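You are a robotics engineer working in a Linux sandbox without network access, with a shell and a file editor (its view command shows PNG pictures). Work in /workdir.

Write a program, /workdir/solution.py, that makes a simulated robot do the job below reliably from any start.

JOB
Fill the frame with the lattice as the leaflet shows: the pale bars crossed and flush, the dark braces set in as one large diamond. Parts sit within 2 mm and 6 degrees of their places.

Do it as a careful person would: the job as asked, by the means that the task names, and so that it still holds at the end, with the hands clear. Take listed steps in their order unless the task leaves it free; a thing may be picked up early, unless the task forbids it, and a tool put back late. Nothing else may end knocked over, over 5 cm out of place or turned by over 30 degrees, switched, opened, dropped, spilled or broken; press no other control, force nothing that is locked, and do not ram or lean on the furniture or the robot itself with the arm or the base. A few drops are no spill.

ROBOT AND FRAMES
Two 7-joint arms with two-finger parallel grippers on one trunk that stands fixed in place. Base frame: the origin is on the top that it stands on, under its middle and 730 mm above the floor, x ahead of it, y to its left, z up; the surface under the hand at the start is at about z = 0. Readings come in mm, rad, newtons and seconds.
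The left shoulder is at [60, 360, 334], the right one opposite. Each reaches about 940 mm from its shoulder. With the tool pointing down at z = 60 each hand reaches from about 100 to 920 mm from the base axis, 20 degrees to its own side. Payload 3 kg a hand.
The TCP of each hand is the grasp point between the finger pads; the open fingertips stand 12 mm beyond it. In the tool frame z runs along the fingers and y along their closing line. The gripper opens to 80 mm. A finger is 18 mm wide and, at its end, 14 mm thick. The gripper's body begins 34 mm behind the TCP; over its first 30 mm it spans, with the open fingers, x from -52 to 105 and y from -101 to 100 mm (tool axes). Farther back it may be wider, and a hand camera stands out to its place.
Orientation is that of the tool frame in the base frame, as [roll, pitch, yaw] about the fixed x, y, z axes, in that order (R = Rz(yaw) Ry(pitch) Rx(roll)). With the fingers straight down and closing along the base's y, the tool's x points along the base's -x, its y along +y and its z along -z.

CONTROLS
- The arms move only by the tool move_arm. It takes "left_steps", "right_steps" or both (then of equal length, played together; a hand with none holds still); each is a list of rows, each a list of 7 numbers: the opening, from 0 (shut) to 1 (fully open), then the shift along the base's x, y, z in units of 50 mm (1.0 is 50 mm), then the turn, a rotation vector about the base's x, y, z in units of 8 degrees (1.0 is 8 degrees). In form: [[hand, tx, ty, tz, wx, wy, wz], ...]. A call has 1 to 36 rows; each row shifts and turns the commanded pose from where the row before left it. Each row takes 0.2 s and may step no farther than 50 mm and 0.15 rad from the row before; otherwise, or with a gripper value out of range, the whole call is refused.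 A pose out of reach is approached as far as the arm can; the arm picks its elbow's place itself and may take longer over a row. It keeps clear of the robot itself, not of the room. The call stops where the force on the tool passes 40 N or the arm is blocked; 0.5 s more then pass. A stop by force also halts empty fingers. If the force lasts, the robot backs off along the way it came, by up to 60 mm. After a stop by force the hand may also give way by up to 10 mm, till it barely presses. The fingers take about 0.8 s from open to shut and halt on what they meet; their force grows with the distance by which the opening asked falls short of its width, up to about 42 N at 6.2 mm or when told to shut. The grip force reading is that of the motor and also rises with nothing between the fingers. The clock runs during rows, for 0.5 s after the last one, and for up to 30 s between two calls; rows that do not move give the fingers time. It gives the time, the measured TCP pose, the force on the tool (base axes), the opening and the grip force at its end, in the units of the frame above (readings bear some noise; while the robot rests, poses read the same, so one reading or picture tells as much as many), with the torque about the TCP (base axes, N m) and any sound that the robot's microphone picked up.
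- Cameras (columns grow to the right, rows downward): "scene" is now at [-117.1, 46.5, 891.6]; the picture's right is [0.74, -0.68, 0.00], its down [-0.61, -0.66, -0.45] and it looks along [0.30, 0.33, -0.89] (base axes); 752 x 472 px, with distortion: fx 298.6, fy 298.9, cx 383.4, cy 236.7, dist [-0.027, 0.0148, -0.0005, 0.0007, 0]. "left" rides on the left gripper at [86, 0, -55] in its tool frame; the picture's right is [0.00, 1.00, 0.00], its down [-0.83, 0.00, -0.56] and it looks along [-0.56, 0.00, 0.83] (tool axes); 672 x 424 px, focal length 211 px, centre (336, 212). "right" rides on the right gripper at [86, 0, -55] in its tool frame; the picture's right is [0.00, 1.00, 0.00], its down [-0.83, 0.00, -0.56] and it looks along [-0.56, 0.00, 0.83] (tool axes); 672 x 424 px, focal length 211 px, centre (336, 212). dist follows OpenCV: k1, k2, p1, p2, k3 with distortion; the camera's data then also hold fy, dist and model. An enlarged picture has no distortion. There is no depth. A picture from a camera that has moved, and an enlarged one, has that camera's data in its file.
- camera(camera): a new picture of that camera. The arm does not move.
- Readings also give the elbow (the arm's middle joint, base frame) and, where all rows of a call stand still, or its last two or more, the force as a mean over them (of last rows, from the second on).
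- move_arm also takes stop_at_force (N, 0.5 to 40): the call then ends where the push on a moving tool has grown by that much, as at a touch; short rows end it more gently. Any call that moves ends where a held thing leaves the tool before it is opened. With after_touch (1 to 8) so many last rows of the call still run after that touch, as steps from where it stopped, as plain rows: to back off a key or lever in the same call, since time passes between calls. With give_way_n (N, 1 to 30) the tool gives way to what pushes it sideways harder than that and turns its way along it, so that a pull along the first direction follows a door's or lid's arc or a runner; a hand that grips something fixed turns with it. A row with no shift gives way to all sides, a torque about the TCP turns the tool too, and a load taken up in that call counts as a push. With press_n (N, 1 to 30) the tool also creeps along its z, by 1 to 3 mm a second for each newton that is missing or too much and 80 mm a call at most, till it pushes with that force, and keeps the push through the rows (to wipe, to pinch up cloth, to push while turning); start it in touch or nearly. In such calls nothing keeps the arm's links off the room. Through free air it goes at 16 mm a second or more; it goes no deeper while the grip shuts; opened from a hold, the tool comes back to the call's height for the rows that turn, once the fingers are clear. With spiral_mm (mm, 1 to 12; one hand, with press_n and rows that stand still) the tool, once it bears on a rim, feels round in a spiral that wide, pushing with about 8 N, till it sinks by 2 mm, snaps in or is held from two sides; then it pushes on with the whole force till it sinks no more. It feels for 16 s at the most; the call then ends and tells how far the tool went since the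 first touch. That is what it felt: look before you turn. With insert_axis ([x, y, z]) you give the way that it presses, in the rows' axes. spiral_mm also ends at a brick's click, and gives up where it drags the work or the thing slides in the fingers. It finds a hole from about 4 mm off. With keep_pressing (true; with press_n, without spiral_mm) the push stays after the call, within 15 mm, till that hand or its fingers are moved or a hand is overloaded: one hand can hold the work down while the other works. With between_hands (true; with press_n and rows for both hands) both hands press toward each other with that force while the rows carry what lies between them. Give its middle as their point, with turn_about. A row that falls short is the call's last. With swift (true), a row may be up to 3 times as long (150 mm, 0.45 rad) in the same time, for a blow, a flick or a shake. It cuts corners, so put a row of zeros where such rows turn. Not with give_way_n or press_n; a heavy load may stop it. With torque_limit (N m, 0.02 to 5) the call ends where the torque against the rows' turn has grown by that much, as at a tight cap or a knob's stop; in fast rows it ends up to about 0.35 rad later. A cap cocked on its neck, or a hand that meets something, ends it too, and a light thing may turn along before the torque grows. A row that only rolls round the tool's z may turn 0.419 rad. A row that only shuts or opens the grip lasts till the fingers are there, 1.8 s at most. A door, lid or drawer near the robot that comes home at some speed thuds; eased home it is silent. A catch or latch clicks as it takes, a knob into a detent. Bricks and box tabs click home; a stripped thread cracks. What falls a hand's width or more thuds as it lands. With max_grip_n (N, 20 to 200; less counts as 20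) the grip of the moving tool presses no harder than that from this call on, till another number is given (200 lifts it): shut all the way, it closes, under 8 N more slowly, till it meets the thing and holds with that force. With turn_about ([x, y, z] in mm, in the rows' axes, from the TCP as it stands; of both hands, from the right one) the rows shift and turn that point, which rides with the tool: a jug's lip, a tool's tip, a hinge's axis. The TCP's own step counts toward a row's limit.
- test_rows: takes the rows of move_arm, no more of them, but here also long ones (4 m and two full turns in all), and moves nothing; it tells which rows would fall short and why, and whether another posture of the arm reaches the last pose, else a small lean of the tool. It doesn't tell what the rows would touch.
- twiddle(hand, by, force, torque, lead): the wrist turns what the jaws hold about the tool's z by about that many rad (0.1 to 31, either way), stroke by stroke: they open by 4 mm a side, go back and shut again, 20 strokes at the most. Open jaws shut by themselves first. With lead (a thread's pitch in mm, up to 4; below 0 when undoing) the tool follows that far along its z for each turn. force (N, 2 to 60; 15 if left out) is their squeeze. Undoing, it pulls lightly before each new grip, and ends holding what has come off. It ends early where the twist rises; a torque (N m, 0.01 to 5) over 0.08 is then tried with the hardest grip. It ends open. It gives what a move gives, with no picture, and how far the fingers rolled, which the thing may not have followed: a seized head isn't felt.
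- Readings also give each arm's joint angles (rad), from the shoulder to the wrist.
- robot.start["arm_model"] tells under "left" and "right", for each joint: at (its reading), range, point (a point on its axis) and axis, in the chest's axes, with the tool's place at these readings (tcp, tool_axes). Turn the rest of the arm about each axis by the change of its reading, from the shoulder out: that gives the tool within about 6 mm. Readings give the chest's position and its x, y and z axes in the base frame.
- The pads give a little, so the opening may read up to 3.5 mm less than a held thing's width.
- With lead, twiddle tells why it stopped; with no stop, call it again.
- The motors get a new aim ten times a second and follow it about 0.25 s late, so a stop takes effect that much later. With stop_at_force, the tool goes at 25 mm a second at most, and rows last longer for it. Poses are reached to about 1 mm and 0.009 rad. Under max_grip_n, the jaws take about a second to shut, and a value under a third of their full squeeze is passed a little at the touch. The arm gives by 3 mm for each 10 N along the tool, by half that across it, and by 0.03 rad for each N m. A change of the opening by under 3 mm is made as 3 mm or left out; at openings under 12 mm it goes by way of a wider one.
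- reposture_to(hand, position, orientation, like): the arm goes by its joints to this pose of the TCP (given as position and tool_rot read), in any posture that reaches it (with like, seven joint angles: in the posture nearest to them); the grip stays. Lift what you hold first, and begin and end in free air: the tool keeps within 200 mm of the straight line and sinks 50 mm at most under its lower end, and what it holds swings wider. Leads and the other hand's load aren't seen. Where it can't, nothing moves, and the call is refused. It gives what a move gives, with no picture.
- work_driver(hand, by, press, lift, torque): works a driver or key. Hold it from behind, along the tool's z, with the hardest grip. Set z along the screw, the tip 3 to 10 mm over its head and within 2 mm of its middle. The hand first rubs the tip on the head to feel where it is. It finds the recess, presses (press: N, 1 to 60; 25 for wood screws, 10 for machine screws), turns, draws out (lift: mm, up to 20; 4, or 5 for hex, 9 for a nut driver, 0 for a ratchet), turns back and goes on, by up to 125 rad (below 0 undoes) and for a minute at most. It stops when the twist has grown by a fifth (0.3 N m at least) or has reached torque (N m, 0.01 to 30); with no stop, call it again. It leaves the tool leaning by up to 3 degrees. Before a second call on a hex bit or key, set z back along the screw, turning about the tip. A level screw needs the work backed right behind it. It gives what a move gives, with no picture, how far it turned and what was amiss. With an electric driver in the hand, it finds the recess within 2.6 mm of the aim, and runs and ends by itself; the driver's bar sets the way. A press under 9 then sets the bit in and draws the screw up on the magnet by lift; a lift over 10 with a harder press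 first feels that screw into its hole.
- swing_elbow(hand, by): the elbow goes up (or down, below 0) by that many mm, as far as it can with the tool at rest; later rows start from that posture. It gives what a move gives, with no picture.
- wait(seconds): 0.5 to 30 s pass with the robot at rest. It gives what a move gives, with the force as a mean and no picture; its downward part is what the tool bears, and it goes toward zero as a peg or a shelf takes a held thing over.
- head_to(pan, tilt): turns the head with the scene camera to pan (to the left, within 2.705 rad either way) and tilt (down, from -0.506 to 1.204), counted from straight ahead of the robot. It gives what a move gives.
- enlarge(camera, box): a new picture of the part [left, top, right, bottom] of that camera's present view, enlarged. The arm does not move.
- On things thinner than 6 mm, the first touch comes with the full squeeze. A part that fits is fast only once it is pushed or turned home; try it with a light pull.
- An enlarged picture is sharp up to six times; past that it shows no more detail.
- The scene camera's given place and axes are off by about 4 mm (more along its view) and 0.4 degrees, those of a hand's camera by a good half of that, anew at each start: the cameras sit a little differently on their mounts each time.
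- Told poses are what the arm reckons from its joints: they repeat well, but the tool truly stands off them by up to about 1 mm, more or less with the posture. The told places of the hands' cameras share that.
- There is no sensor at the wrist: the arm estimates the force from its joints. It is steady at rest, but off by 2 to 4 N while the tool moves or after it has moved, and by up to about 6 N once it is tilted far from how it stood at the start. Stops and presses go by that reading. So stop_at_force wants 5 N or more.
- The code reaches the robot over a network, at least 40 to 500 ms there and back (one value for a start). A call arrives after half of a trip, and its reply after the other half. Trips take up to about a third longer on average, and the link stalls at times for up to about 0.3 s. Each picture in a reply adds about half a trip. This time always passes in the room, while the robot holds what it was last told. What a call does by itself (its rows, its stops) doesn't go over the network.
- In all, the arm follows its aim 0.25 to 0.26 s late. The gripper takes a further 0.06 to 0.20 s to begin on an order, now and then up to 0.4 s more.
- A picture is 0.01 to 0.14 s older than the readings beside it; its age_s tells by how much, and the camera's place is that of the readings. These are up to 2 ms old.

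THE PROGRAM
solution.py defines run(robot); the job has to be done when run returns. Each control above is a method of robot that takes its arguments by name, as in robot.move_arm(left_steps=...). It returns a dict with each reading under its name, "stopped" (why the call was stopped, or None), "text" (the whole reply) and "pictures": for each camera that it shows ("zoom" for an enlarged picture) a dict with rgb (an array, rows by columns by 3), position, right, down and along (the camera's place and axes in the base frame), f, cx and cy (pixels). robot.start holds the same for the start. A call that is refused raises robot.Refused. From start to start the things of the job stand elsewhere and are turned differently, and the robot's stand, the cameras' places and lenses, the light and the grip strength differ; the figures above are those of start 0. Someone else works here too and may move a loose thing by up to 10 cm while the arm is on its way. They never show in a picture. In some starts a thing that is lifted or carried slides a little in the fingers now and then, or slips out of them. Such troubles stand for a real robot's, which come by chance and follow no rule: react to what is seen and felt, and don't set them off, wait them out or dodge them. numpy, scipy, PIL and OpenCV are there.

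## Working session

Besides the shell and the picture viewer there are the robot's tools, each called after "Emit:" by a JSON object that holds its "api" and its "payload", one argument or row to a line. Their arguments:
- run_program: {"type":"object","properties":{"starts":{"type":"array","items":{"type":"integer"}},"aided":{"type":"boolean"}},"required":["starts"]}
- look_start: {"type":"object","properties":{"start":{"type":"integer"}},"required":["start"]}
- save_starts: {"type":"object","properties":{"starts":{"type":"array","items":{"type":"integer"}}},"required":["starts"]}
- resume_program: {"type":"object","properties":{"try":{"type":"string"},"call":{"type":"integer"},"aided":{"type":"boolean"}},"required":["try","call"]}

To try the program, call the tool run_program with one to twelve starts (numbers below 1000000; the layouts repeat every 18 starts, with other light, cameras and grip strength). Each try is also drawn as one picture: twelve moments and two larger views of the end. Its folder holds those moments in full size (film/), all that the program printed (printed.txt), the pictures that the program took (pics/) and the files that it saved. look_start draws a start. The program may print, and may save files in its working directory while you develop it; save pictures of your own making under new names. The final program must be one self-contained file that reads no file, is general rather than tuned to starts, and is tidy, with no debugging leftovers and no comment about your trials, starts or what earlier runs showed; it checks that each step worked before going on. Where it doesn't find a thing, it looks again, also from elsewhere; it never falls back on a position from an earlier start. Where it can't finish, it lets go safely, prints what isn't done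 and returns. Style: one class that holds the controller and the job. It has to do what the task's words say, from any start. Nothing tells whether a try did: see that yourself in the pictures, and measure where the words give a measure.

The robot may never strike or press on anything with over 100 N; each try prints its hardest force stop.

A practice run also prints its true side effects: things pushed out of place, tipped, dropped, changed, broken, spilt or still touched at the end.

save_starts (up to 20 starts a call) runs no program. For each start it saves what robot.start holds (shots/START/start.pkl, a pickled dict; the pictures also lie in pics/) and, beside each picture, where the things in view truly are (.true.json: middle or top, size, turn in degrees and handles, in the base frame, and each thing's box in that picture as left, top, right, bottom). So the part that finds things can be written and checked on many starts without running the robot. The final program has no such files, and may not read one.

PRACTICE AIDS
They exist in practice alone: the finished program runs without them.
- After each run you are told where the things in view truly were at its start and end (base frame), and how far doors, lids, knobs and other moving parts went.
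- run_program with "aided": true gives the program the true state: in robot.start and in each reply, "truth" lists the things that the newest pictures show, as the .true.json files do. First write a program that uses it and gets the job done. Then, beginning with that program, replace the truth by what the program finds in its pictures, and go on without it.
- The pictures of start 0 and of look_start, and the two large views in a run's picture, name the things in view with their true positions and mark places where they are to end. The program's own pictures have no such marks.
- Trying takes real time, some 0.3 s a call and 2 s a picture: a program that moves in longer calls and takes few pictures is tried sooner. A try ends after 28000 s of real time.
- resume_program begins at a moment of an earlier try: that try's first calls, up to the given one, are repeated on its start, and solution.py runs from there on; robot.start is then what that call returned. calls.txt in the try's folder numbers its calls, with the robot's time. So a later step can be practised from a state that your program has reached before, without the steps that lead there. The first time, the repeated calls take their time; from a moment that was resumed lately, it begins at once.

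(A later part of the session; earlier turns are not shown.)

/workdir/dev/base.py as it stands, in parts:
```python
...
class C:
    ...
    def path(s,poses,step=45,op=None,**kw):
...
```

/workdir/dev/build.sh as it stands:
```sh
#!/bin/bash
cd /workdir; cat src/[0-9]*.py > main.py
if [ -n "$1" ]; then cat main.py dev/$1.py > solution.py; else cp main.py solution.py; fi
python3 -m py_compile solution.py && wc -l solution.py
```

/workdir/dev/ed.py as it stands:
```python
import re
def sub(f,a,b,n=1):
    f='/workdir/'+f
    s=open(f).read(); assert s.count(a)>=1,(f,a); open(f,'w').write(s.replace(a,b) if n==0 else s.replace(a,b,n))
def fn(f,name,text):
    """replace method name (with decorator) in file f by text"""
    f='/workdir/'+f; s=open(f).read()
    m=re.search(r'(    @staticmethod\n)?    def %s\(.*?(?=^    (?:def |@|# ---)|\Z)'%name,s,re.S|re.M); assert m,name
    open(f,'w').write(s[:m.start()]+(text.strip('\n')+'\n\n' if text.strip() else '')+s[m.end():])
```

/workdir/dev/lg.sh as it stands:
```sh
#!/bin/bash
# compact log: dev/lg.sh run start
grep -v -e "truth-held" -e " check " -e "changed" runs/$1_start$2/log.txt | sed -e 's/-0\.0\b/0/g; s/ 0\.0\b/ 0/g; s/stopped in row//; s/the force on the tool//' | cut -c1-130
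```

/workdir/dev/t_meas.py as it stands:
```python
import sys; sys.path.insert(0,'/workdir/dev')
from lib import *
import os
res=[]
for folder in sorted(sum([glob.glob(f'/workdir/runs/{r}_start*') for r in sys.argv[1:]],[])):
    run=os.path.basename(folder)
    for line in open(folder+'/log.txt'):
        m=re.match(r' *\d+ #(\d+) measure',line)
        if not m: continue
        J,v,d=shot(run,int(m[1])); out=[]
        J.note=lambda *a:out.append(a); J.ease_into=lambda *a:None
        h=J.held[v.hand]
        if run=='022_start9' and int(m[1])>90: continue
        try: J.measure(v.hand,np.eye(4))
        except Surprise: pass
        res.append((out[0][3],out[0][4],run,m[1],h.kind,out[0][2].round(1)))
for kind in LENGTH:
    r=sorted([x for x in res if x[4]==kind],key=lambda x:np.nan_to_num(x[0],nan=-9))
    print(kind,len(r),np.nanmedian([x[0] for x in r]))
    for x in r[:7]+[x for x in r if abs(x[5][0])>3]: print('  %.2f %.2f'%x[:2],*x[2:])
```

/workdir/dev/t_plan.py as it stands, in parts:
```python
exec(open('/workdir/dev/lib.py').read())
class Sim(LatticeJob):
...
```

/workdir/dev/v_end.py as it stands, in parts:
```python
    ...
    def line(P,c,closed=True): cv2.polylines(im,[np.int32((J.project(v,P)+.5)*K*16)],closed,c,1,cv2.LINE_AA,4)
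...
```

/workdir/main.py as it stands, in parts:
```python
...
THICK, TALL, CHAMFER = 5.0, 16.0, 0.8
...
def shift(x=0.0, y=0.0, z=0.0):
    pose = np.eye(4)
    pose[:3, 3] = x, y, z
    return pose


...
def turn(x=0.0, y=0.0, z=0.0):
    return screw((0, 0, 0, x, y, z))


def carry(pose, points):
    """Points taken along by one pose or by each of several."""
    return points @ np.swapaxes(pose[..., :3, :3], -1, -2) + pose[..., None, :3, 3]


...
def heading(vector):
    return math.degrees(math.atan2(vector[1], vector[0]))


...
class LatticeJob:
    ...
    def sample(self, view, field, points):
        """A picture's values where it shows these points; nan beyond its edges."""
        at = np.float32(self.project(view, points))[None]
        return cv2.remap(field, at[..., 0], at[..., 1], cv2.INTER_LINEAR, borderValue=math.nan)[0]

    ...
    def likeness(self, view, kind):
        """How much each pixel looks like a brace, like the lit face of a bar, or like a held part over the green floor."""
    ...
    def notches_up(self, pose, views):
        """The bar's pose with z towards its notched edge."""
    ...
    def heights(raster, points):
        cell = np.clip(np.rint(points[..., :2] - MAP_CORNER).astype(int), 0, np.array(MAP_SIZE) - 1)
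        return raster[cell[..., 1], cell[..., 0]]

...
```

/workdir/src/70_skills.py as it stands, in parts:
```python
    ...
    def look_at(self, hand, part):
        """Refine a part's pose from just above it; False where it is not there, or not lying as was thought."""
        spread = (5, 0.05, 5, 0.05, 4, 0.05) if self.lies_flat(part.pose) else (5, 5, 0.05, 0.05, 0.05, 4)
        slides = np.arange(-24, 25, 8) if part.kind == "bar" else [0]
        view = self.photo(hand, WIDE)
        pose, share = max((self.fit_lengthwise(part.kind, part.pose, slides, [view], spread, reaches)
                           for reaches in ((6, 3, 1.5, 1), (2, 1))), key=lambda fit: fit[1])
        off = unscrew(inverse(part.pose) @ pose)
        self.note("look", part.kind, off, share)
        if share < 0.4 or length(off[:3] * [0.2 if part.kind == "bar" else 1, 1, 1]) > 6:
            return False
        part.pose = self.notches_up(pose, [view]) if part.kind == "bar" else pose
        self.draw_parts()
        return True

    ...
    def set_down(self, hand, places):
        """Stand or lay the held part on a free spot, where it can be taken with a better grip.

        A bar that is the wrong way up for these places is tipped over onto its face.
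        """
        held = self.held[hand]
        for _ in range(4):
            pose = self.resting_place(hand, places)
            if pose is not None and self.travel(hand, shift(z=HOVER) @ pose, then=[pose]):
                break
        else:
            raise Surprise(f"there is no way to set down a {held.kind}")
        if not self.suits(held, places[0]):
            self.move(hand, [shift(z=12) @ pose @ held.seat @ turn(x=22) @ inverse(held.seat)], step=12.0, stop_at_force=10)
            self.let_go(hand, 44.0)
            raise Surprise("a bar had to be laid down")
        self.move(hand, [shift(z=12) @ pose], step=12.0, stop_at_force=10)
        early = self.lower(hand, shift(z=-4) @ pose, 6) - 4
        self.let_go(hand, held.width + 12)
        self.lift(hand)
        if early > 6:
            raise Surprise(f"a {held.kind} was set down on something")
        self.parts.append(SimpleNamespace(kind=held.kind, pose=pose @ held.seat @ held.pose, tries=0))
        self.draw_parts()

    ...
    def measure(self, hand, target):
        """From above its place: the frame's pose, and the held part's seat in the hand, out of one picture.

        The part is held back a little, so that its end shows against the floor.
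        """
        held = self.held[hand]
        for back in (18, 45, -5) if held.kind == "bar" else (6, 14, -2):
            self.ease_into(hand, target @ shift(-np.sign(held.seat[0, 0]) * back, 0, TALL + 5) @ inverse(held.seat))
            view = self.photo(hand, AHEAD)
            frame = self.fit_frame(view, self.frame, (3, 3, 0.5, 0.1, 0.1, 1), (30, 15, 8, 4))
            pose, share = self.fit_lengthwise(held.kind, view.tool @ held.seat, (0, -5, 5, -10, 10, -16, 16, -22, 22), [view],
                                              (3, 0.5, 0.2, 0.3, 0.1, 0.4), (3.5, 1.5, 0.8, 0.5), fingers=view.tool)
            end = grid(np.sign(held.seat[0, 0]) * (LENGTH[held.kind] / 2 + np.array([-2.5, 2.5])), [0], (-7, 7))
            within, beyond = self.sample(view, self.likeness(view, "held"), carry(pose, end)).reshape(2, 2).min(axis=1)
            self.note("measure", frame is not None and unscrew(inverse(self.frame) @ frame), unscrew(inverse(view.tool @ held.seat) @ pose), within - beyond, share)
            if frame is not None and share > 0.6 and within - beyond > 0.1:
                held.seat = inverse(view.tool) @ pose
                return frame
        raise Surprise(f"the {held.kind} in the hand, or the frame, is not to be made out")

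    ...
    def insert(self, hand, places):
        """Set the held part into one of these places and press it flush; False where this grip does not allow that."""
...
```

View /tmp/a.png

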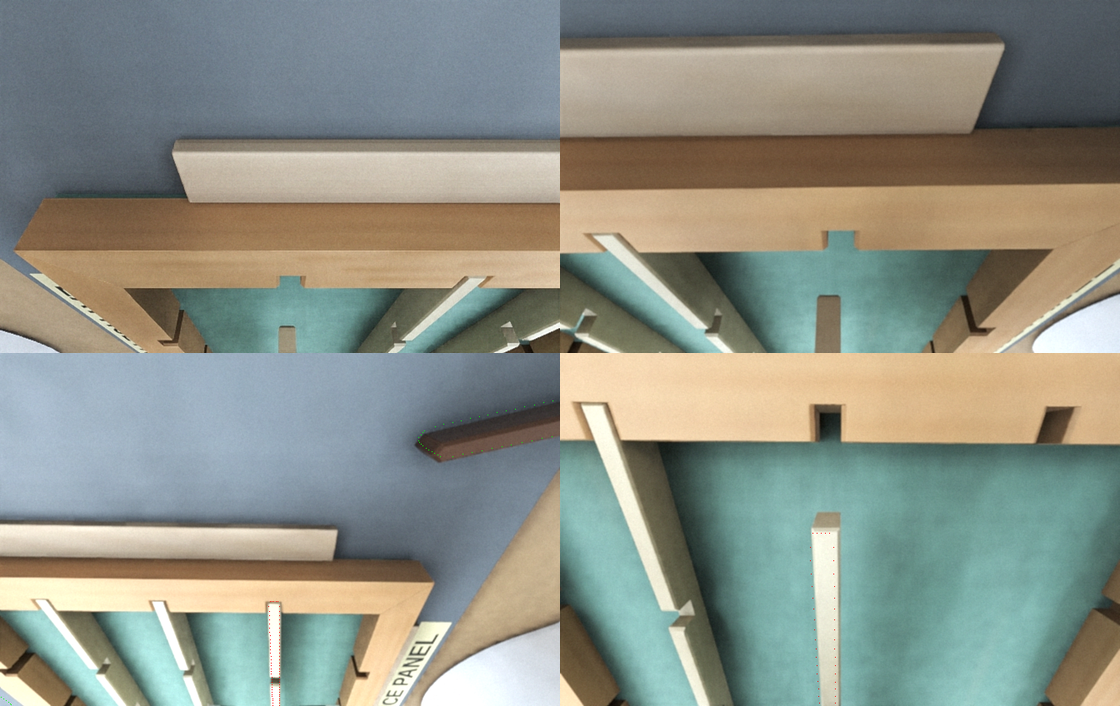

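```bash
cd /workdir; cat > /tmp/e.py <<'E'
import sys; sys.path.insert(0,'/workdir/dev')
from ed import *
sub('src/70_skills.py','part.pose = self.notches_up(pose, [view]) if part.kind == "bar" else pose','part.pose = pose')
sub('src/70_skills.py','self.sample(view, self.likeness(view, "held"), carry(pose, end)).reshape(2, 2).min(axis=1)','np.fmin(*self.sample(view, self.likeness(view, "held"), carry(pose, end)).reshape(2, 2).T)')
sub('src/70_skills.py','''        self.parts.append(SimpleNamespace(kind=held.kind, pose=pose @ held.seat @ held.pose, tries=0))
''','''        line = pose @ held.seat
        seat = shift(*line[:2, 3], self.heights(self.ground, line[:3, 3]) + (THICK if held.flat else TALL) / 2)
        self.parts.append(SimpleNamespace(kind=held.kind, pose=seat @ turn(z=heading(line[:2, 0])) @ held.pose, tries=0))
''')
E
python3 /tmp/e.py; dev/build.sh; python3 dev/t_meas.py 022 | head -8; python3 dev/t_plan.py 1 9 2>&1 | tail; dev/lg.sh 022 1 | awk '$1>=1221 && $1<1260' | head -4;  dev/build.sh h_log
cat > dev/odd.sh <<'E'
#!/bin/bash
# odd lines of a run: dev/odd.sh run starts...
r=$1; shift
for s in "$@"; do echo == $s; dev/lg.sh $r $s | awk '/Looking|Trace|Error|REFUSED|lost|survey|hand_over|set_down|passed|blocked|None/ || ($3=="insert" && $4>1.2) || ($3=="press" && ($4>0.9||$4<-0.9)) || ($3=="look" && $NF<0.7) || ($3=="measure" && $NF<0.75) || ($3=="level" && ($4>2||$4<-2))' | cut -c1-${W:-125} | head -${N:-40}; done
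E
chmod +x dev/odd.sh; sed -i 's/cut -c1-130/cut -c1-220/' dev/lg.sh
```

```text
1493 solution.py
bar 40 0.7958446
  nan 0.83 022_start9 32 bar [22.  -0.5  0.   0.  -0.  -0.1]
  nan 0.81 022_start9 33 bar [22.   0.1  0.  -0.  -0.   0.2]
  0.01 0.64 022_start9 34 bar [ 3.  -0.1 -0.  -0.1  0.   0. ]
  0.43 0.85 022_start2 57 bar [ 0.7  0.2  0.  -0.  -0.   0.1]
  0.56 0.98 022_start2 51 bar [-0.3 -0.3  0.   0.   0.   0.1]
  0.61 0.86 022_start2 55 bar [ 0.2  0.2  0.  -0.  -0.  -0. ]
  0.61 0.85 022_start2 53 bar [-0.4  0.   0.  -0.  -0.   0. ]
1 16s l3 l21[242,619 s0 p10 k0 r0]>(168,72) r3 l21[203,585 s23 p18 k0 r0]>(118,22) r4 | l2 l2 l2 | l2 l2 r3 r4 | l2 r2 l24[473,253 end p0 k0 r3]>(418,225) l2 lF68[472,366 end p10 k0 r0]>(417,493) lF47[417,500 s13 p25 k0 r0]>HO>(363,0) r2 |
9 17s l2 l4 DRAG(left [-21.  21.   4.] at [182. 595.  19.] 3s) lF47[164,541 s23 p25 k0 r0]>HO>(345,0) r2 | l1 l2 l2 | l1 l2 r2 r2 | l1 r2 l3 l22[489,229 end p0 k0 r0]>(418,99) r2 |
1221 #109 look bar [1.3 -0.1 0 0 0 0.3] 0.93
1223 #109    stop right  3 (right hand): the arm was blocked (arm near [0.9 -1.5 17.0] (-1.00 -2.10 0.90)
1225 #109    stop right  9 (right hand): the arm was blocked (forearm  [3.8 0.7 13.1] (-2.70 -0.70 1.10)
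1257 #116 survey (4 8) [292.6 349.9 0 0 0 0.2]
1542 solution.py
```

Emit:
{"api": "run_program", "payload": {
  "starts": [0,1,3,9,13,16],
  "aided": true
}}

```text
start 0: the program ran to its end; ended at 930 s after 558 calls; force stops 2, the hardest at 40 N; side effects: none; picture: runs/023_start0/film.png
truly, at the start (base frame, mm): notched bar middle [202.0, 612.0, 19.0], turned 46.0 degrees; notched bar middle [292.0, 670.0, 19.0], turned -90.0 degrees; notched bar middle [334.0, 670.0, 19.0], turned -90.0 degrees; notched bar middle [376.0, 670.0, 19.0], turned -90.0 degrees; notched bar middle [418.0, 670.0, 19.0], turned -90.0 degrees; notched bar middle [460.0, 670.0, 19.0], turned -90.0 degrees; pointed brace middle [224.0, 170.0, 19.0], turned 175.0 degrees; pointed brace middle [402.0, 239.0, 19.0], turned 13.0 degrees; pointed brace middle [501.0, 425.0, 19.0], turned 13.0 degrees; pointed brace middle [492.0, 340.0, 19.0], turned 9.0 degrees; pointed brace middle [219.0, 247.0, 19.0], turned 0.0 degrees; pointed brace middle [527.0, 139.0, 8.0], turned -57.0 degrees; pointed brace middle [336.0, 23.0, 19.0], turned 171.0 degrees; pointed brace middle [482.0, 167.0, 19.0], turned -180.0 degrees; lattice frame middle [343.0, 400.0, 20.0], turned -90.0 degrees; lattice panel parts board middle [355.0, 400.0, 8.0], turned -90.0 degrees
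truly, at the end (base frame, mm): notched bar middle [298.0, 399.0, 22.0], turned 90.0 degrees; notched bar middle [390.0, 399.0, 22.0], turned -90.0 degrees; notched bar middle [344.0, 399.0, 22.0], turned -90.0 degrees; notched bar middle [344.0, 353.0, 22.0], turned -180.0 degrees; notched bar middle [344.0, 446.0, 22.0], turned -180.0 degrees; notched bar middle [344.0, 400.0, 22.0], turned 180.0 degrees; pointed brace middle [367.0, 330.0, 22.0], turned -135.0 degrees; pointed brace middle [320.0, 469.0, 22.0], turned 45.0 degrees; pointed brace middle [367.0, 469.0, 22.0], turned -45.0 degrees; pointed brace middle [413.0, 423.0, 22.0], turned -45.0 degrees; pointed brace middle [321.0, 330.0, 22.0], turned -45.0 degrees; pointed brace middle [274.0, 376.0, 22.0], turned -46.0 degrees; pointed brace middle [274.0, 423.0, 22.0], turned 46.0 degrees; pointed brace middle [413.0, 377.0, 22.0], turned -135.0 degrees
Done.

start 1: the program ran to its end; ended at 1424 s after 772 calls; force stops 0; side effects: none; picture: runs/023_start1/film.png
truly, at the start (base frame, mm): notched bar middle [284.0, 620.0, 19.0], turned -90.0 degrees; notched bar middle [326.0, 620.0, 19.0], turned -90.0 degrees; notched bar middle [368.0, 620.0, 19.0], turned -90.0 degrees; notched bar middle [410.0, 620.0, 19.0], turned -90.0 degrees; pointed brace middle [299.0, -24.0, 19.0], turned 10.0 degrees; pointed brace middle [333.0, 175.0, 19.0], turned 23.0 degrees; pointed brace middle [472.0, 366.0, 3.0], turned -84.0 degrees; pointed brace middle [473.0, 253.0, 8.0], turned -79.0 degrees; pointed brace middle [283.0, 88.0, 19.0], turned 81.0 degrees; pointed brace middle [403.0, 85.0, 19.0], turned 172.0 degrees; pointed brace middle [433.0, 24.0, 19.0], turned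 -121.0 degrees; pointed brace middle [175.0, 197.0, 19.0], turned 13.0 degrees; lattice panel leaflet middle [604.0, 342.0, 133.0], turned -90.0 degrees; lattice frame middle [293.0, 350.0, 20.0], turned -90.0 degrees; lattice panel parts board middle [305.0, 350.0, 8.0], turned -90.0 degrees
truly, at the end (base frame, mm): notched bar middle [246.0, 350.0, 22.0], turned 90.0 degrees; notched bar middle [292.0, 350.0, 22.0], turned 90.0 degrees; notched bar middle [339.0, 350.0, 22.0], turned -90.0 degrees; notched bar middle [293.0, 304.0, 22.0], turned -180.0 degrees; notched bar middle [292.0, 350.0, 22.0], turned -180.0 degrees; notched bar middle [292.0, 396.0, 22.0], turned -180.0 degrees; pointed brace middle [299.0, -24.0, 19.0], turned 10.0 degrees; pointed brace middle [333.0, 175.0, 19.0], turned 23.0 degrees; pointed brace middle [472.0, 366.0, 3.0], turned -84.0 degrees; pointed brace middle [473.0, 253.0, 8.0], turned -79.0 degrees; pointed brace middle [283.0, 88.0, 19.0], turned 81.0 degrees; pointed brace middle [403.0, 85.0, 19.0], turned 172.0 degrees; pointed brace middle [433.0, 24.0, 19.0], turned -121.0 degrees; pointed brace middle [175.0, 197.0, 19.0], turned 13.0 degrees
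Not done: 1 bars and 8 braces are not in.

start 3: the program ran to its end; ended at 911 s after 553 calls; force stops 2, the hardest at 40 N; side effects: none; picture: runs/023_start3/film.png
truly, at the start (base frame, mm): notched bar middle [218.0, 301.0, 19.0], turned 92.0 degrees; notched bar middle [292.0, 270.0, 19.0], turned -90.0 degrees; notched bar middle [211.0, 147.0, 19.0], turned -3.0 degrees; notched bar middle [376.0, 270.0, 19.0], turned -90.0 degrees; notched bar middle [418.0, 270.0, 19.0], turned -90.0 degrees; notched bar middle [460.0, 270.0, 19.0], turned -90.0 degrees; pointed brace middle [468.0, -234.0, 19.0], turned 110.0 degrees; pointed brace middle [402.0, -147.0, 19.0], turned 177.0 degrees; pointed brace middle [499.0, 40.0, 19.0], turned -109.0 degrees; pointed brace middle [503.0, -100.0, 19.0], turned -47.0 degrees; pointed brace middle [262.0, -359.0, 19.0], turned -127.0 degrees; pointed brace middle [325.0, -355.0, 19.0], turned 105.0 degrees; pointed brace middle [230.0, -269.0, 19.0], turned 179.0 degrees; pointed brace middle [186.0, -321.0, 9.0], turned 50.0 degrees; lattice panel leaflet middle [640.0, 0.0, 133.0], turned -90.0 degrees; lattice frame middle [343.0, 0.0, 20.0], turned -90.0 degrees
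truly, at the end (base frame, mm): notched bar middle [389.0, 0.0, 22.0], turned 90.0 degrees; notched bar middle [296.0, 0.0, 22.0], turned -90.0 degrees; notched bar middle [343.0, 0.0, 22.0], turned 90.0 degrees; notched bar middle [343.0, -47.0, 22.0], turned 0.0 degrees; notched bar middle [343.0, 0.0, 22.0], turned 0.0 degrees; notched bar middle [343.0, 46.0, 22.0], turned 180.0 degrees; pointed brace middle [273.0, 23.0, 22.0], turned 44.0 degrees; pointed brace middle [319.0, 69.0, 22.0], turned -135.0 degrees; pointed brace middle [320.0, -69.0, 22.0], turned 135.0 degrees; pointed brace middle [365.0, -69.0, 22.0], turned -135.0 degrees; pointed brace middle [412.0, 23.0, 22.0], turned -45.0 degrees; pointed brace middle [273.0, -23.0, 22.0], turned 135.0 degrees; pointed brace middle [366.0, 69.0, 22.0], turned -46.0 degrees; pointed brace middle [412.0, -24.0, 22.0], turned 45.0 degrees
Done.

start 9: the program ran to its end; ended at 1257 s after 774 calls; force stops 5, the hardest at 40 N; side effects: none; picture: runs/023_start9/film.png
truly, at the start (base frame, mm): notched bar middle [250.0, 520.0, 19.0], turned -90.0 degrees; notched bar middle [334.0, 520.0, 19.0], turned -90.0 degrees; notched bar middle [376.0, 520.0, 19.0], turned -90.0 degrees; notched bar middle [418.0, 520.0, 19.0], turned -90.0 degrees; notched bar middle [460.0, 520.0, 19.0], turned -90.0 degrees; pointed brace middle [237.0, 64.0, 19.0], turned -70.0 degrees; pointed brace middle [490.0, 229.0, 19.0], turned 96.0 degrees; pointed brace middle [381.0, 45.0, 19.0], turned -90.0 degrees; pointed brace middle [518.0, 29.0, 8.0], turned 79.0 degrees; pointed brace middle [390.0, -138.0, 19.0], turned 77.0 degrees; pointed brace middle [479.0, -125.0, 19.0], turned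 168.0 degrees; pointed brace middle [337.0, -39.0, 19.0], turned -14.0 degrees; pointed brace middle [339.0, -88.0, 19.0], turned -9.0 degrees; lattice panel leaflet middle [628.0, 320.0, 133.0], turned -91.0 degrees; lattice frame middle [343.0, 250.0, 20.0], turned -90.0 degrees; lattice panel parts board middle [355.0, 250.0, 8.0], turned -90.0 degrees
truly, at the end (base frame, mm): notched bar middle [344.0, 250.0, 22.0], turned -90.0 degrees; notched bar middle [297.0, 250.0, 22.0], turned 90.0 degrees; notched bar middle [390.0, 250.0, 22.0], turned -90.0 degrees; notched bar middle [344.0, 204.0, 22.0], turned -180.0 degrees; notched bar middle [343.0, 296.0, 22.0], turned -180.0 degrees; notched bar middle [344.0, 250.0, 22.0], turned -180.0 degrees; pointed brace middle [366.0, 320.0, 22.0], turned -45.0 degrees; pointed brace middle [274.0, 227.0, 22.0], turned 136.0 degrees; pointed brace middle [413.0, 274.0, 22.0], turned -44.0 degrees; pointed brace middle [367.0, 181.0, 22.0], turned 46.0 degrees; pointed brace middle [320.0, 319.0, 22.0], turned 45.0 degrees; pointed brace middle [321.0, 181.0, 22.0], turned -44.0 degrees; pointed brace middle [274.0, 273.0, 22.0], turned -134.0 degrees; pointed brace middle [413.0, 227.0, 22.0], turned 45.0 degrees
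Done.

start 13: the program ran to its end; ended at 1639 s after 789 calls; force stops 1, the hardest at 40 N; side effects: none; picture: runs/023_start13/film.png
truly, at the start (base frame, mm): notched bar middle [242.0, 620.0, 19.0], turned -90.0 degrees; notched bar middle [284.0, 620.0, 19.0], turned -90.0 degrees; notched bar middle [326.0, 620.0, 19.0], turned -90.0 degrees; notched bar middle [368.0, 620.0, 19.0], turned -90.0 degrees; notched bar middle [410.0, 620.0, 19.0], turned -90.0 degrees; pointed brace middle [429.0, 67.0, 19.0], turned -45.0 degrees; pointed brace middle [482.0, 368.0, 3.0], turned -106.0 degrees; pointed brace middle [445.0, 176.0, 19.0], turned 23.0 degrees; pointed brace middle [308.0, 212.0, 19.0], turned 164.0 degrees; pointed brace middle [151.0, 12.0, 19.0], turned -146.0 degrees; pointed brace middle [185.0, 116.0, 19.0], turned 176.0 degrees; pointed brace middle [166.0, 79.0, 19.0], turned 148.0 degrees; pointed brace middle [288.0, 80.0, 19.0], turned 143.0 degrees; lattice panel leaflet middle [593.0, 377.0, 133.0], turned -89.0 degrees; lattice frame middle [293.0, 350.0, 20.0], turned -90.0 degrees; lattice panel parts board middle [305.0, 350.0, 8.0], turned -90.0 degrees
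truly, at the end (base frame, mm): notched bar middle [248.0, 350.0, 22.0], turned -90.0 degrees; notched bar middle [294.0, 350.0, 22.0], turned 90.0 degrees; notched bar middle [340.0, 350.0, 22.0], turned -90.0 degrees; notched bar middle [294.0, 304.0, 22.0], turned 180.0 degrees; notched bar middle [294.0, 350.0, 22.0], turned 180.0 degrees; notched bar middle [294.0, 396.0, 22.0], turned -180.0 degrees; pointed brace middle [429.0, 67.0, 19.0], turned -45.0 degrees; pointed brace middle [482.0, 368.0, 3.0], turned -106.0 degrees; pointed brace middle [445.0, 176.0, 19.0], turned 23.0 degrees; pointed brace middle [308.0, 212.0, 19.0], turned 164.0 degrees; pointed brace middle [151.0, 12.0, 19.0], turned -146.0 degrees; pointed brace middle [185.0, 116.0, 19.0], turned 176.0 degrees; pointed brace middle [166.0, 79.0, 19.0], turned 148.0 degrees; pointed brace middle [288.0, 80.0, 19.0], turned 143.0 degrees
Not done: 1 bars and 8 braces are not in.

start 16: the program ran to its end; ended at 1233 s after 734 calls; force stops 3, the hardest at 40 N; side effects: none; picture: runs/023_start16/film.png
truly, at the start (base frame, mm): notched bar middle [334.0, 470.0, 19.0], turned -90.0 degrees; notched bar middle [376.0, 470.0, 19.0], turned -90.0 degrees; notched bar middle [418.0, 470.0, 19.0], turned -90.0 degrees; notched bar middle [460.0, 470.0, 19.0], turned -90.0 degrees; pointed brace middle [189.0, 174.0, 3.0], turned -84.0 degrees; pointed brace middle [323.0, 42.0, 19.0], turned -47.0 degrees; pointed brace middle [482.0, 142.0, 19.0], turned -87.0 degrees; pointed brace middle [403.0, 67.0, 19.0], turned 14.0 degrees; pointed brace middle [403.0, -182.0, 19.0], turned 18.0 degrees; pointed brace middle [308.0, -208.0, 3.0], turned 17.0 degrees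; pointed brace middle [226.0, -68.0, 19.0], turned 85.0 degrees; pointed brace middle [469.0, -167.0, 19.0], turned -95.0 degrees; lattice panel leaflet middle [637.0, 178.0, 133.0], turned -87.0 degrees; lattice panel parts board middle [355.0, 200.0, 8.0], turned -90.0 degrees; lattice frame middle [343.0, 200.0, 20.0], turned -90.0 degrees
truly, at the end (base frame, mm): notched bar middle [344.0, 200.0, 22.0], turned -90.0 degrees; notched bar middle [297.0, 200.0, 22.0], turned 90.0 degrees; notched bar middle [390.0, 200.0, 22.0], turned -90.0 degrees; notched bar middle [343.0, 246.0, 22.0], turned -180.0 degrees; notched bar middle [343.0, 200.0, 22.0], turned -180.0 degrees; notched bar middle [344.0, 154.0, 22.0], turned -180.0 degrees; pointed brace middle [321.0, 131.0, 22.0], turned 136.0 degrees; pointed brace middle [412.0, 224.0, 22.0], turned -44.0 degrees; pointed brace middle [367.0, 131.0, 22.0], turned -135.0 degrees; pointed brace middle [413.0, 177.0, 22.0], turned -135.0 degrees; pointed brace middle [320.0, 269.0, 22.0], turned -135.0 degrees; pointed brace middle [275.0, 176.0, 22.0], turned 135.0 degrees; pointed brace middle [366.0, 269.0, 22.0], turned 135.0 degrees; pointed brace middle [274.0, 223.0, 22.0], turned -134.0 degrees
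Done.
```

```bash
cd /workdir; N=34 W=170 dev/odd.sh 023 1 13; grep -n "passed" -B3 -A1 runs/023_start{0,3,9,16}/log.txt | grep -v -e truth -e "^--" | sed 's#runs/023_start##; s#/log.txt[-:][0-9]*[-:]##; s/-0\.0\b/0/g' | cut -c1-110 | head -50
```

```text
== 1
  98 #17 survey (6 8) [292.5 350.0 0 0 0 0.2]
 208 #20 set_down left [168.7 74.5 19.0]
 294 #23 REFUSED left [118.8 22.5 63.1 -117.5 -117.5 -18.7]
 294 #23 REFUSED left [93.9 -2.6 63.1 -117.5 -117.5 -18.7]
 309 #23 set_down left [168.7 74.5 19.0]
 410 #27 measure [0.7 0.2 -0.1 0.1 0.2 0] [-0.2 -0.2 0 0.1 0 -0.1] 0.81 0.70
 484 #29 measure [1.1 -0.1 0.5 0 0.1 0.1] [-0.8 -0.2 0 0 0 -0.3] 0.79 0.40
 486 #30 measure [0.3 -0.5 -0.4 0.1 0.3 -0.1] [0.0 -0.3 0 0.1 0 -0.3] 0.67 0.68
 561 #32 measure [0.9 -0.4 0.4 0 0.1 0] [0.4 -0.2 0.1 0 0 -0.2] 0.84 0.74
Looking again: no finger can get at the lattice.
 609 #40 survey (1 8) [292.5 350.0 0 0 0 0.2]
Looking again: no finger can get at the lattice.
 658 #48 survey (1 8) [292.5 350.0 0 0 0 0.2]
Looking again: no finger can get at the lattice.
 714 #56 survey (1 8) [292.5 350.0 0 0 0 0.2]
Looking again: no finger can get at the lattice.
 763 #64 survey (1 8) [292.5 350.0 0 0 0 0.2]
 796 #65 set_down left [341.9 500.2 19.0]
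 817 #67 measure [1.5 -0.8 0.5 0.1 0 0] [-0.4 -0.1 0.1 0 0 -0.1] 0.84 0.54
 819 #68 measure [1.1 -0.7 0.1 0 0.1 0.1] [0.0 -0.1 0 0 0 -0.1] 0.83 0.60
Looking again: no finger can get at the lattice.
 869 #76 survey (1 8) [292.5 350.0 0 0 0 0.2]
 910 #77 set_down left [341.9 500.2 19.0]
 930 #79 measure [1.3 -0.3 0.3 0.1 0 0.1] [-0.8 -0.1 0 0 0 -0.1] 0.83 0.57
 932 #80 measure [0.5 -0.5 0.2 0 0.2 0.2] [-0.6 -0.1 0 0 0 -0.1] 0.82 0.64
 938 #80 insert 1.23 [-0.2 0.1 -1.2 0.2 -0.1 0.2] (3.20 1.80 4.80)
Looking again: no finger can get at the lattice.
 982 #88 survey (1 8) [292.5 350.0 0 0 0 0.2]
1028 #89 set_down left [341.9 500.2 19.0]
1049 #91 measure [1.1 -0.5 0.3 0.1 0 0.1] [-0.9 -0.1 0 0 0 -0.1] 0.79 0.46
1051 #92 measure [0.3 -0.5 0.2 0 0.2 0.3] [-1.1 -0.1 0.1 0 0 -0.1] 0.80 0.67
Looking again: no finger can get at the lattice.
1102 #100 survey (1 8) [292.5 350.0 0 0 0 0.2]
1141 #101 set_down left [341.9 500.2 19.0]
== 13
 117 #17 survey (6 8) [293.0 350.1 0 0 0 0.2]
 183 #19    stop left row 8 (left hand): F passed its li [0.6 -0.2 6.6] (-0.60 -2.00 0.40)
 228 #20 set_down left [294.3 0.1 19.0]
 357 #23 hand_over left right
 378 #23 set_down right [319.3 -24.8 19.0]
 567 #29 measure [1.1 0.5 0.2 0.1 0.1 -0.4] [-1.6 -0.1 0 0 0 -0.1] 0.87 0.48
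 569 #30 measure [0.6 0.2 -0.4 0.1 0.2 -0.4] [-0.7 -0.3 0.1 0 0 -0.3] 0.67 0.66
Looking again: no finger can get at the lattice.
 716 #40 survey (1 8) [293.0 350.1 0 0 0 0.2]
Looking again: no finger can get at the lattice.
 768 #48 survey (1 8) [294.7 351.1 0 0 0 -0.2]
Looking again: no finger can get at the lattice.
 825 #56 survey (1 8) [294.7 351.1 0 0 0 -0.2]
Looking again: no finger can get at the lattice.
 878 #64 survey (1 8) [294.7 351.1 0 0 0 -0.2]
 910 #65 set_down left [345.4 500.9 19.0]
 935 #67 measure [-0.5 -1.4 0.3 0 -0.1 -0.1] [-3.2 -0.1 0 0 0 -0.1] 1.02 0.46
 937 #68 measure [-0.8 -1.5 0.2 0 0.1 0] [-3.5 -0.2 0 0 0 -0.2] 0.83 0.51
 941 #69 measure [-0.6 -1.2 0.1 0 0 0] [-3.2 0 0 -0.1 0 -0.1] 0.78 0.49
Looking again: the bar in the hand, or the frame, is not to be made out.
 954 #69 set_down left [345.4 500.9 19.0]
1002 #77 survey (1 8) [294.7 351.1 0 0 0 -0.2]
1048 #79 measure [-0.6 -1.2 0.2 0 -0.1 -0.1] [-0.6 -0.2 0.1 0 0 -0.2] 0.96 0.62
Looking again: no finger can get at the lattice.
1108 #87 survey (1 8) [294.7 351.1 0 0 0 -0.2]
1148 #88 set_down left [345.4 500.9 19.0]
1172 #90 measure [-0.7 -1.5 0.4 0 -0.1 0] [-0.6 -0.2 0.1 -0.1 0 -0.3] 0.89 0.67
Looking again: no finger can get at the lattice.
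1232 #98 survey (1 8) [294.1 349.0 0 0 0 -0.1]
1270 #99 set_down left [344.5 498.9 19.0]
1293 #101 measure [-0.5 0.3 0.2 0.1 -0.1 0] [-0.8 -0.1 0.1 0 0 -0.1] 0.91 0.68
Looking again: no finger can get at the lattice.
1355 #109 survey (1 8) [294.1 349.0 0 0 0 -0.1]
1402 #110 set_down left [344.5 498.9 19.0]
0 187 #21 insert -0.29 [-0.3 -0.1 0.4 0.1 0.1 0.0] (-1.60 -0.30 -2.60)
0 196 #21    stop left row 8 (left hand): F changed by as [0.4 0.2 6.8] (-0.70 -0.40 -4.20)
0 201 #21    stop left row 8 (left hand): F passed its li [0.4 0.9 6.5] (-0.60 -0.50 -2.30)
0 203 #21 press 0.30 -0.49
0 537 #35 insert -0.63 [-0.1 -0.1 0.6 -0.1 0.1 -0.1] (-0.70 1.00 -2.30)
0 545 #35    stop left row 8 (left hand): F changed by as [0.6 -0.2 7.3] (-0.40 -0.10 -2.10)
0 546 #35    stop left row 1 (left hand): F passed its li [-0.5 -0.1 -24.5] (-1.20 1.00 -0.50)
0 550 #35    stop left row 8 (left hand): F changed by as [1.0 0.3 6.9] (-1.00 0.20 -1.60)
3 300 #25 insert 0.15 [-0.3 0.0 -0.2 0 -0.1 0.2] (0.50 0.60 -1.80)
3 308 #25    stop left row 8 (left hand): F changed by as [-0.3 -0.2 7.5] (0.20 0.90 -0.80)
3 313 #25    stop left row 7 (left hand): F passed its li [0.8 0.4 6.8] (0.60 0.00 -0.90)
3 314 #25 press 0.70 -0.18
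3 647 #40 insert -0.30 [-0.2 0.3 0.2 -0.1 0.0 -0.2] (1.90 -0.20 1.80)
3 655 #40    stop right row 8 (right hand): F changed by a [0.1 0.7 6.9] (0.90 -0.10 -0.30)
3 660 #40    stop right row 7 (right hand): F passed its l [0.5 0.2 6.9] (0.50 0.90 -1.10)
3 661 #40 press 0.00 -0.10
9 187 #21    stop left row 8 (left hand): F changed by as [0.4 -0.9 6.8] (5.60 -0.70 4.50)
9 192 #21    stop left row 8 (left hand): F changed by as [0.4 0.3 7.1] (0.10 -1.40 2.20)
9 193 #21 press -0.30 0.12
9 198 #21    stop left row 7 (left hand): F passed its li [0.3 -0.1 6.9] (3.30 -2.10 1.70)
9 203 #21    stop left row 8 (left hand): F changed by as [0.3 0.6 7.0] (2.10 0.00 2.00)
9 215 #21    stop left row 4 (left hand): F changed by as [25.8 -21.8 3.3] (2.60 -1.40 1.40)
9 256 #31 survey (4 8) [342.7 249.8 0.0 0.0 0.0 0.2]
9 256 #31 plan None
9 288 #31    stop left row 3 (left hand): F passed its li [32.4 -3.8 3.4] (2.60 -1.50 -0.60)
9 327 #41 survey (4 8) [344.9 249.7 0.0 0.0 0.0 0.3]
9 763 #81    stop left row 8 (left hand): F changed by as [0.7 -0.2 6.7] (1.50 -0.90 2.60)
9 768 #81    stop left row 8 (left hand): F changed by as [0.7 -0.1 6.8] (0.30 -0.20 -0.30)
9 769 #81 press -0.10 -0.19
9 774 #81    stop left row 8 (left hand): F passed its li [0 -0.7 7.2] (1.50 0.10 -1.90)
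9 779 #81    stop left row 8 (left hand): F changed by as [-0.6 -0.3 6.8] (0.60 -1.00 0.00)
9 876 #84    stop left row 8 (left hand): F changed by as [0 -0.4 6.8] (1.50 -1.90 2.20)
9 881 #84    stop left row 8 (left hand): F changed by as [0.3 1.2 6.8] (0.80 0.30 2.90)
9 882 #84 press 0.00 -0.24
9 887 #84    stop left row 7 (left hand): F passed its li [-0.1 -0.8 7.2] (0.20 1.60 -0.60)
9 892 #84    stop left row 8 (left hand): F changed by as [0.5 -0.6 7.0] (1.80 -0.70 2.70)
91160 #98 insert 0.11 [-0.3 0 -0.1 0.0 -0.3 -0.2] (-0.30 -0.30 0.70)
91167 #98    stop left row 8 (left hand): F changed by as [0.5 -1.1 7.2] (0.60 -0.80 1.20)
91172 #98    stop left row 7 (left hand): F passed its li [0.6 -1.1 7.0] (2.40 0.10 0.10)
91173 #98 press 0.20 0.00
16 222 #22    stop left row 8 (left hand): F changed by as [-0.1 0.4 6.7] (-1.00 0.20 1.30)
16 223 #22 press 0.20 -0.30
16 229 #22    stop left row 8 (left hand): F changed by as [1.0 -0.3 7.1] (-0.10 0.30 1.00)
16 234 #22    stop left row 7 (left hand): F passed its li [0.4 0.9 7.1] (0.10 -0.40 -1.30)
16 236 #22 press 0.00 0.11
16 552 #32 insert 0.90 [-0.3 0.2 -0.8 0.0 0.0 0] (1.10 1.50 1.70)
16 560 #32    stop left row 7 (left hand): F changed by as [-0.5 0 7.0] (0.70 -0.80 -1.40)
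16 565 #32    stop left row 8 (left hand): F passed its li [0.8 0.5 7.1] (0.20 -0.30 -0.20)
16 566 #32 press -0.10 0.11
16 838 #45 insert 0.25 [0.2 -0.3 -0.3 0 -0.2 0.2] (-0.60 0.20 -0.70)
```

```bash
cd /workdir; grep -h -e blocked -e None runs/023_start*/log.txt | cut -c1-230; grep -h " press " runs/023_start*/log.txt | awk '{a[NR]=$4; b[NR]=$5} END{for(i=1;i<=NR;i++){s+=a[i]^2; t+=b[i]^2; if(b[i]>m)m=b[i]; if(b[i]<n)n=b[i]; if(a[i]^2>x)x=a[i]^2} print NR, sqrt(s/NR), sqrt(x), sqrt(t/NR), m, n}'; N=14 dev/odd.sh 023 0 3 9 16 | grep -v -e passed -e set_down
```

```text
 604 #37    stop right None [88.7 371.0 -286.3] (0.40 -0.10 0.00)
 204 #21 plan None
 256 #31 plan None
 327 #41 plan None
100 0.232594 0.7 0.31977 0.12 -0.79
== 0
  93 #17 survey (6 8) [343.3 399.8 0 0 0 0]
 604 #37    stop right None [88.7 371.0 -286.3] (0.40 -0.10 0.00)
 743 #44 look brace [-5.1 0 3.0 0 -0.4 0] 0.16
Looking again: a brace is not where it was.
 783 #54 survey (0 1) [343.3 399.8 0 0 0 0]
 795 #55 hand_over left left
 841 #56 hand_over left right
== 3
  82 #17 survey (6 8) [343.5 -0.3 0 0 0 -0.2]
 352 #27 insert 5.88 [-0.5 -0.5 -5.9 0 0.2 -0.1] (0.10 -0.90 -1.20)
 776 #46 hand_over left left
 830 #47 hand_over right left
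== 9
  83 #17 survey (6 8) [342.7 249.8 0 0 0 0.2]
 204 #21 plan None
 256 #31 survey (4 8) [342.7 249.8 0 0 0 0.2]
 256 #31 plan None
 327 #41 survey (4 8) [344.9 249.7 0 0 0 0.3]
 327 #41 plan None
 406 #51 survey (4 8) [344.9 249.7 0 0 0 0.3]
 460 #52 hand_over left right
 540 #55 lost 0.00 5.00 [430.3 442.4 75.0]
Looking again: the left hand does not hold its bar.
 575 #65 survey (3 8) [344.9 249.7 0 0 0 0.3]
== 16
  94 #17 survey (6 8) [342.8 199.7 0 0 0 -0.2]
 196 #21 insert 2.30 [-0.2 -0.1 -2.4 0 -0.3 -0.4] (0.30 4.20 7.50)
 207 #22 insert 1.55 [0.2 -0.2 -1.8 -0.1 0.1 -0.1] (1.10 3.60 4.70)
 273 #23 hand_over left left
 307 #23 REFUSED right [141.8 -19.4 60.4 113.4 -113.4 25.1]
 344 #24 hand_over left right
 546 #32 measure [0.7 -0.6 0.1 0 0.2 0.3] [0.0 -0.4 0 0.1 0 -0.3] 0.77 0.66
 872 #46 hand_over right right
```

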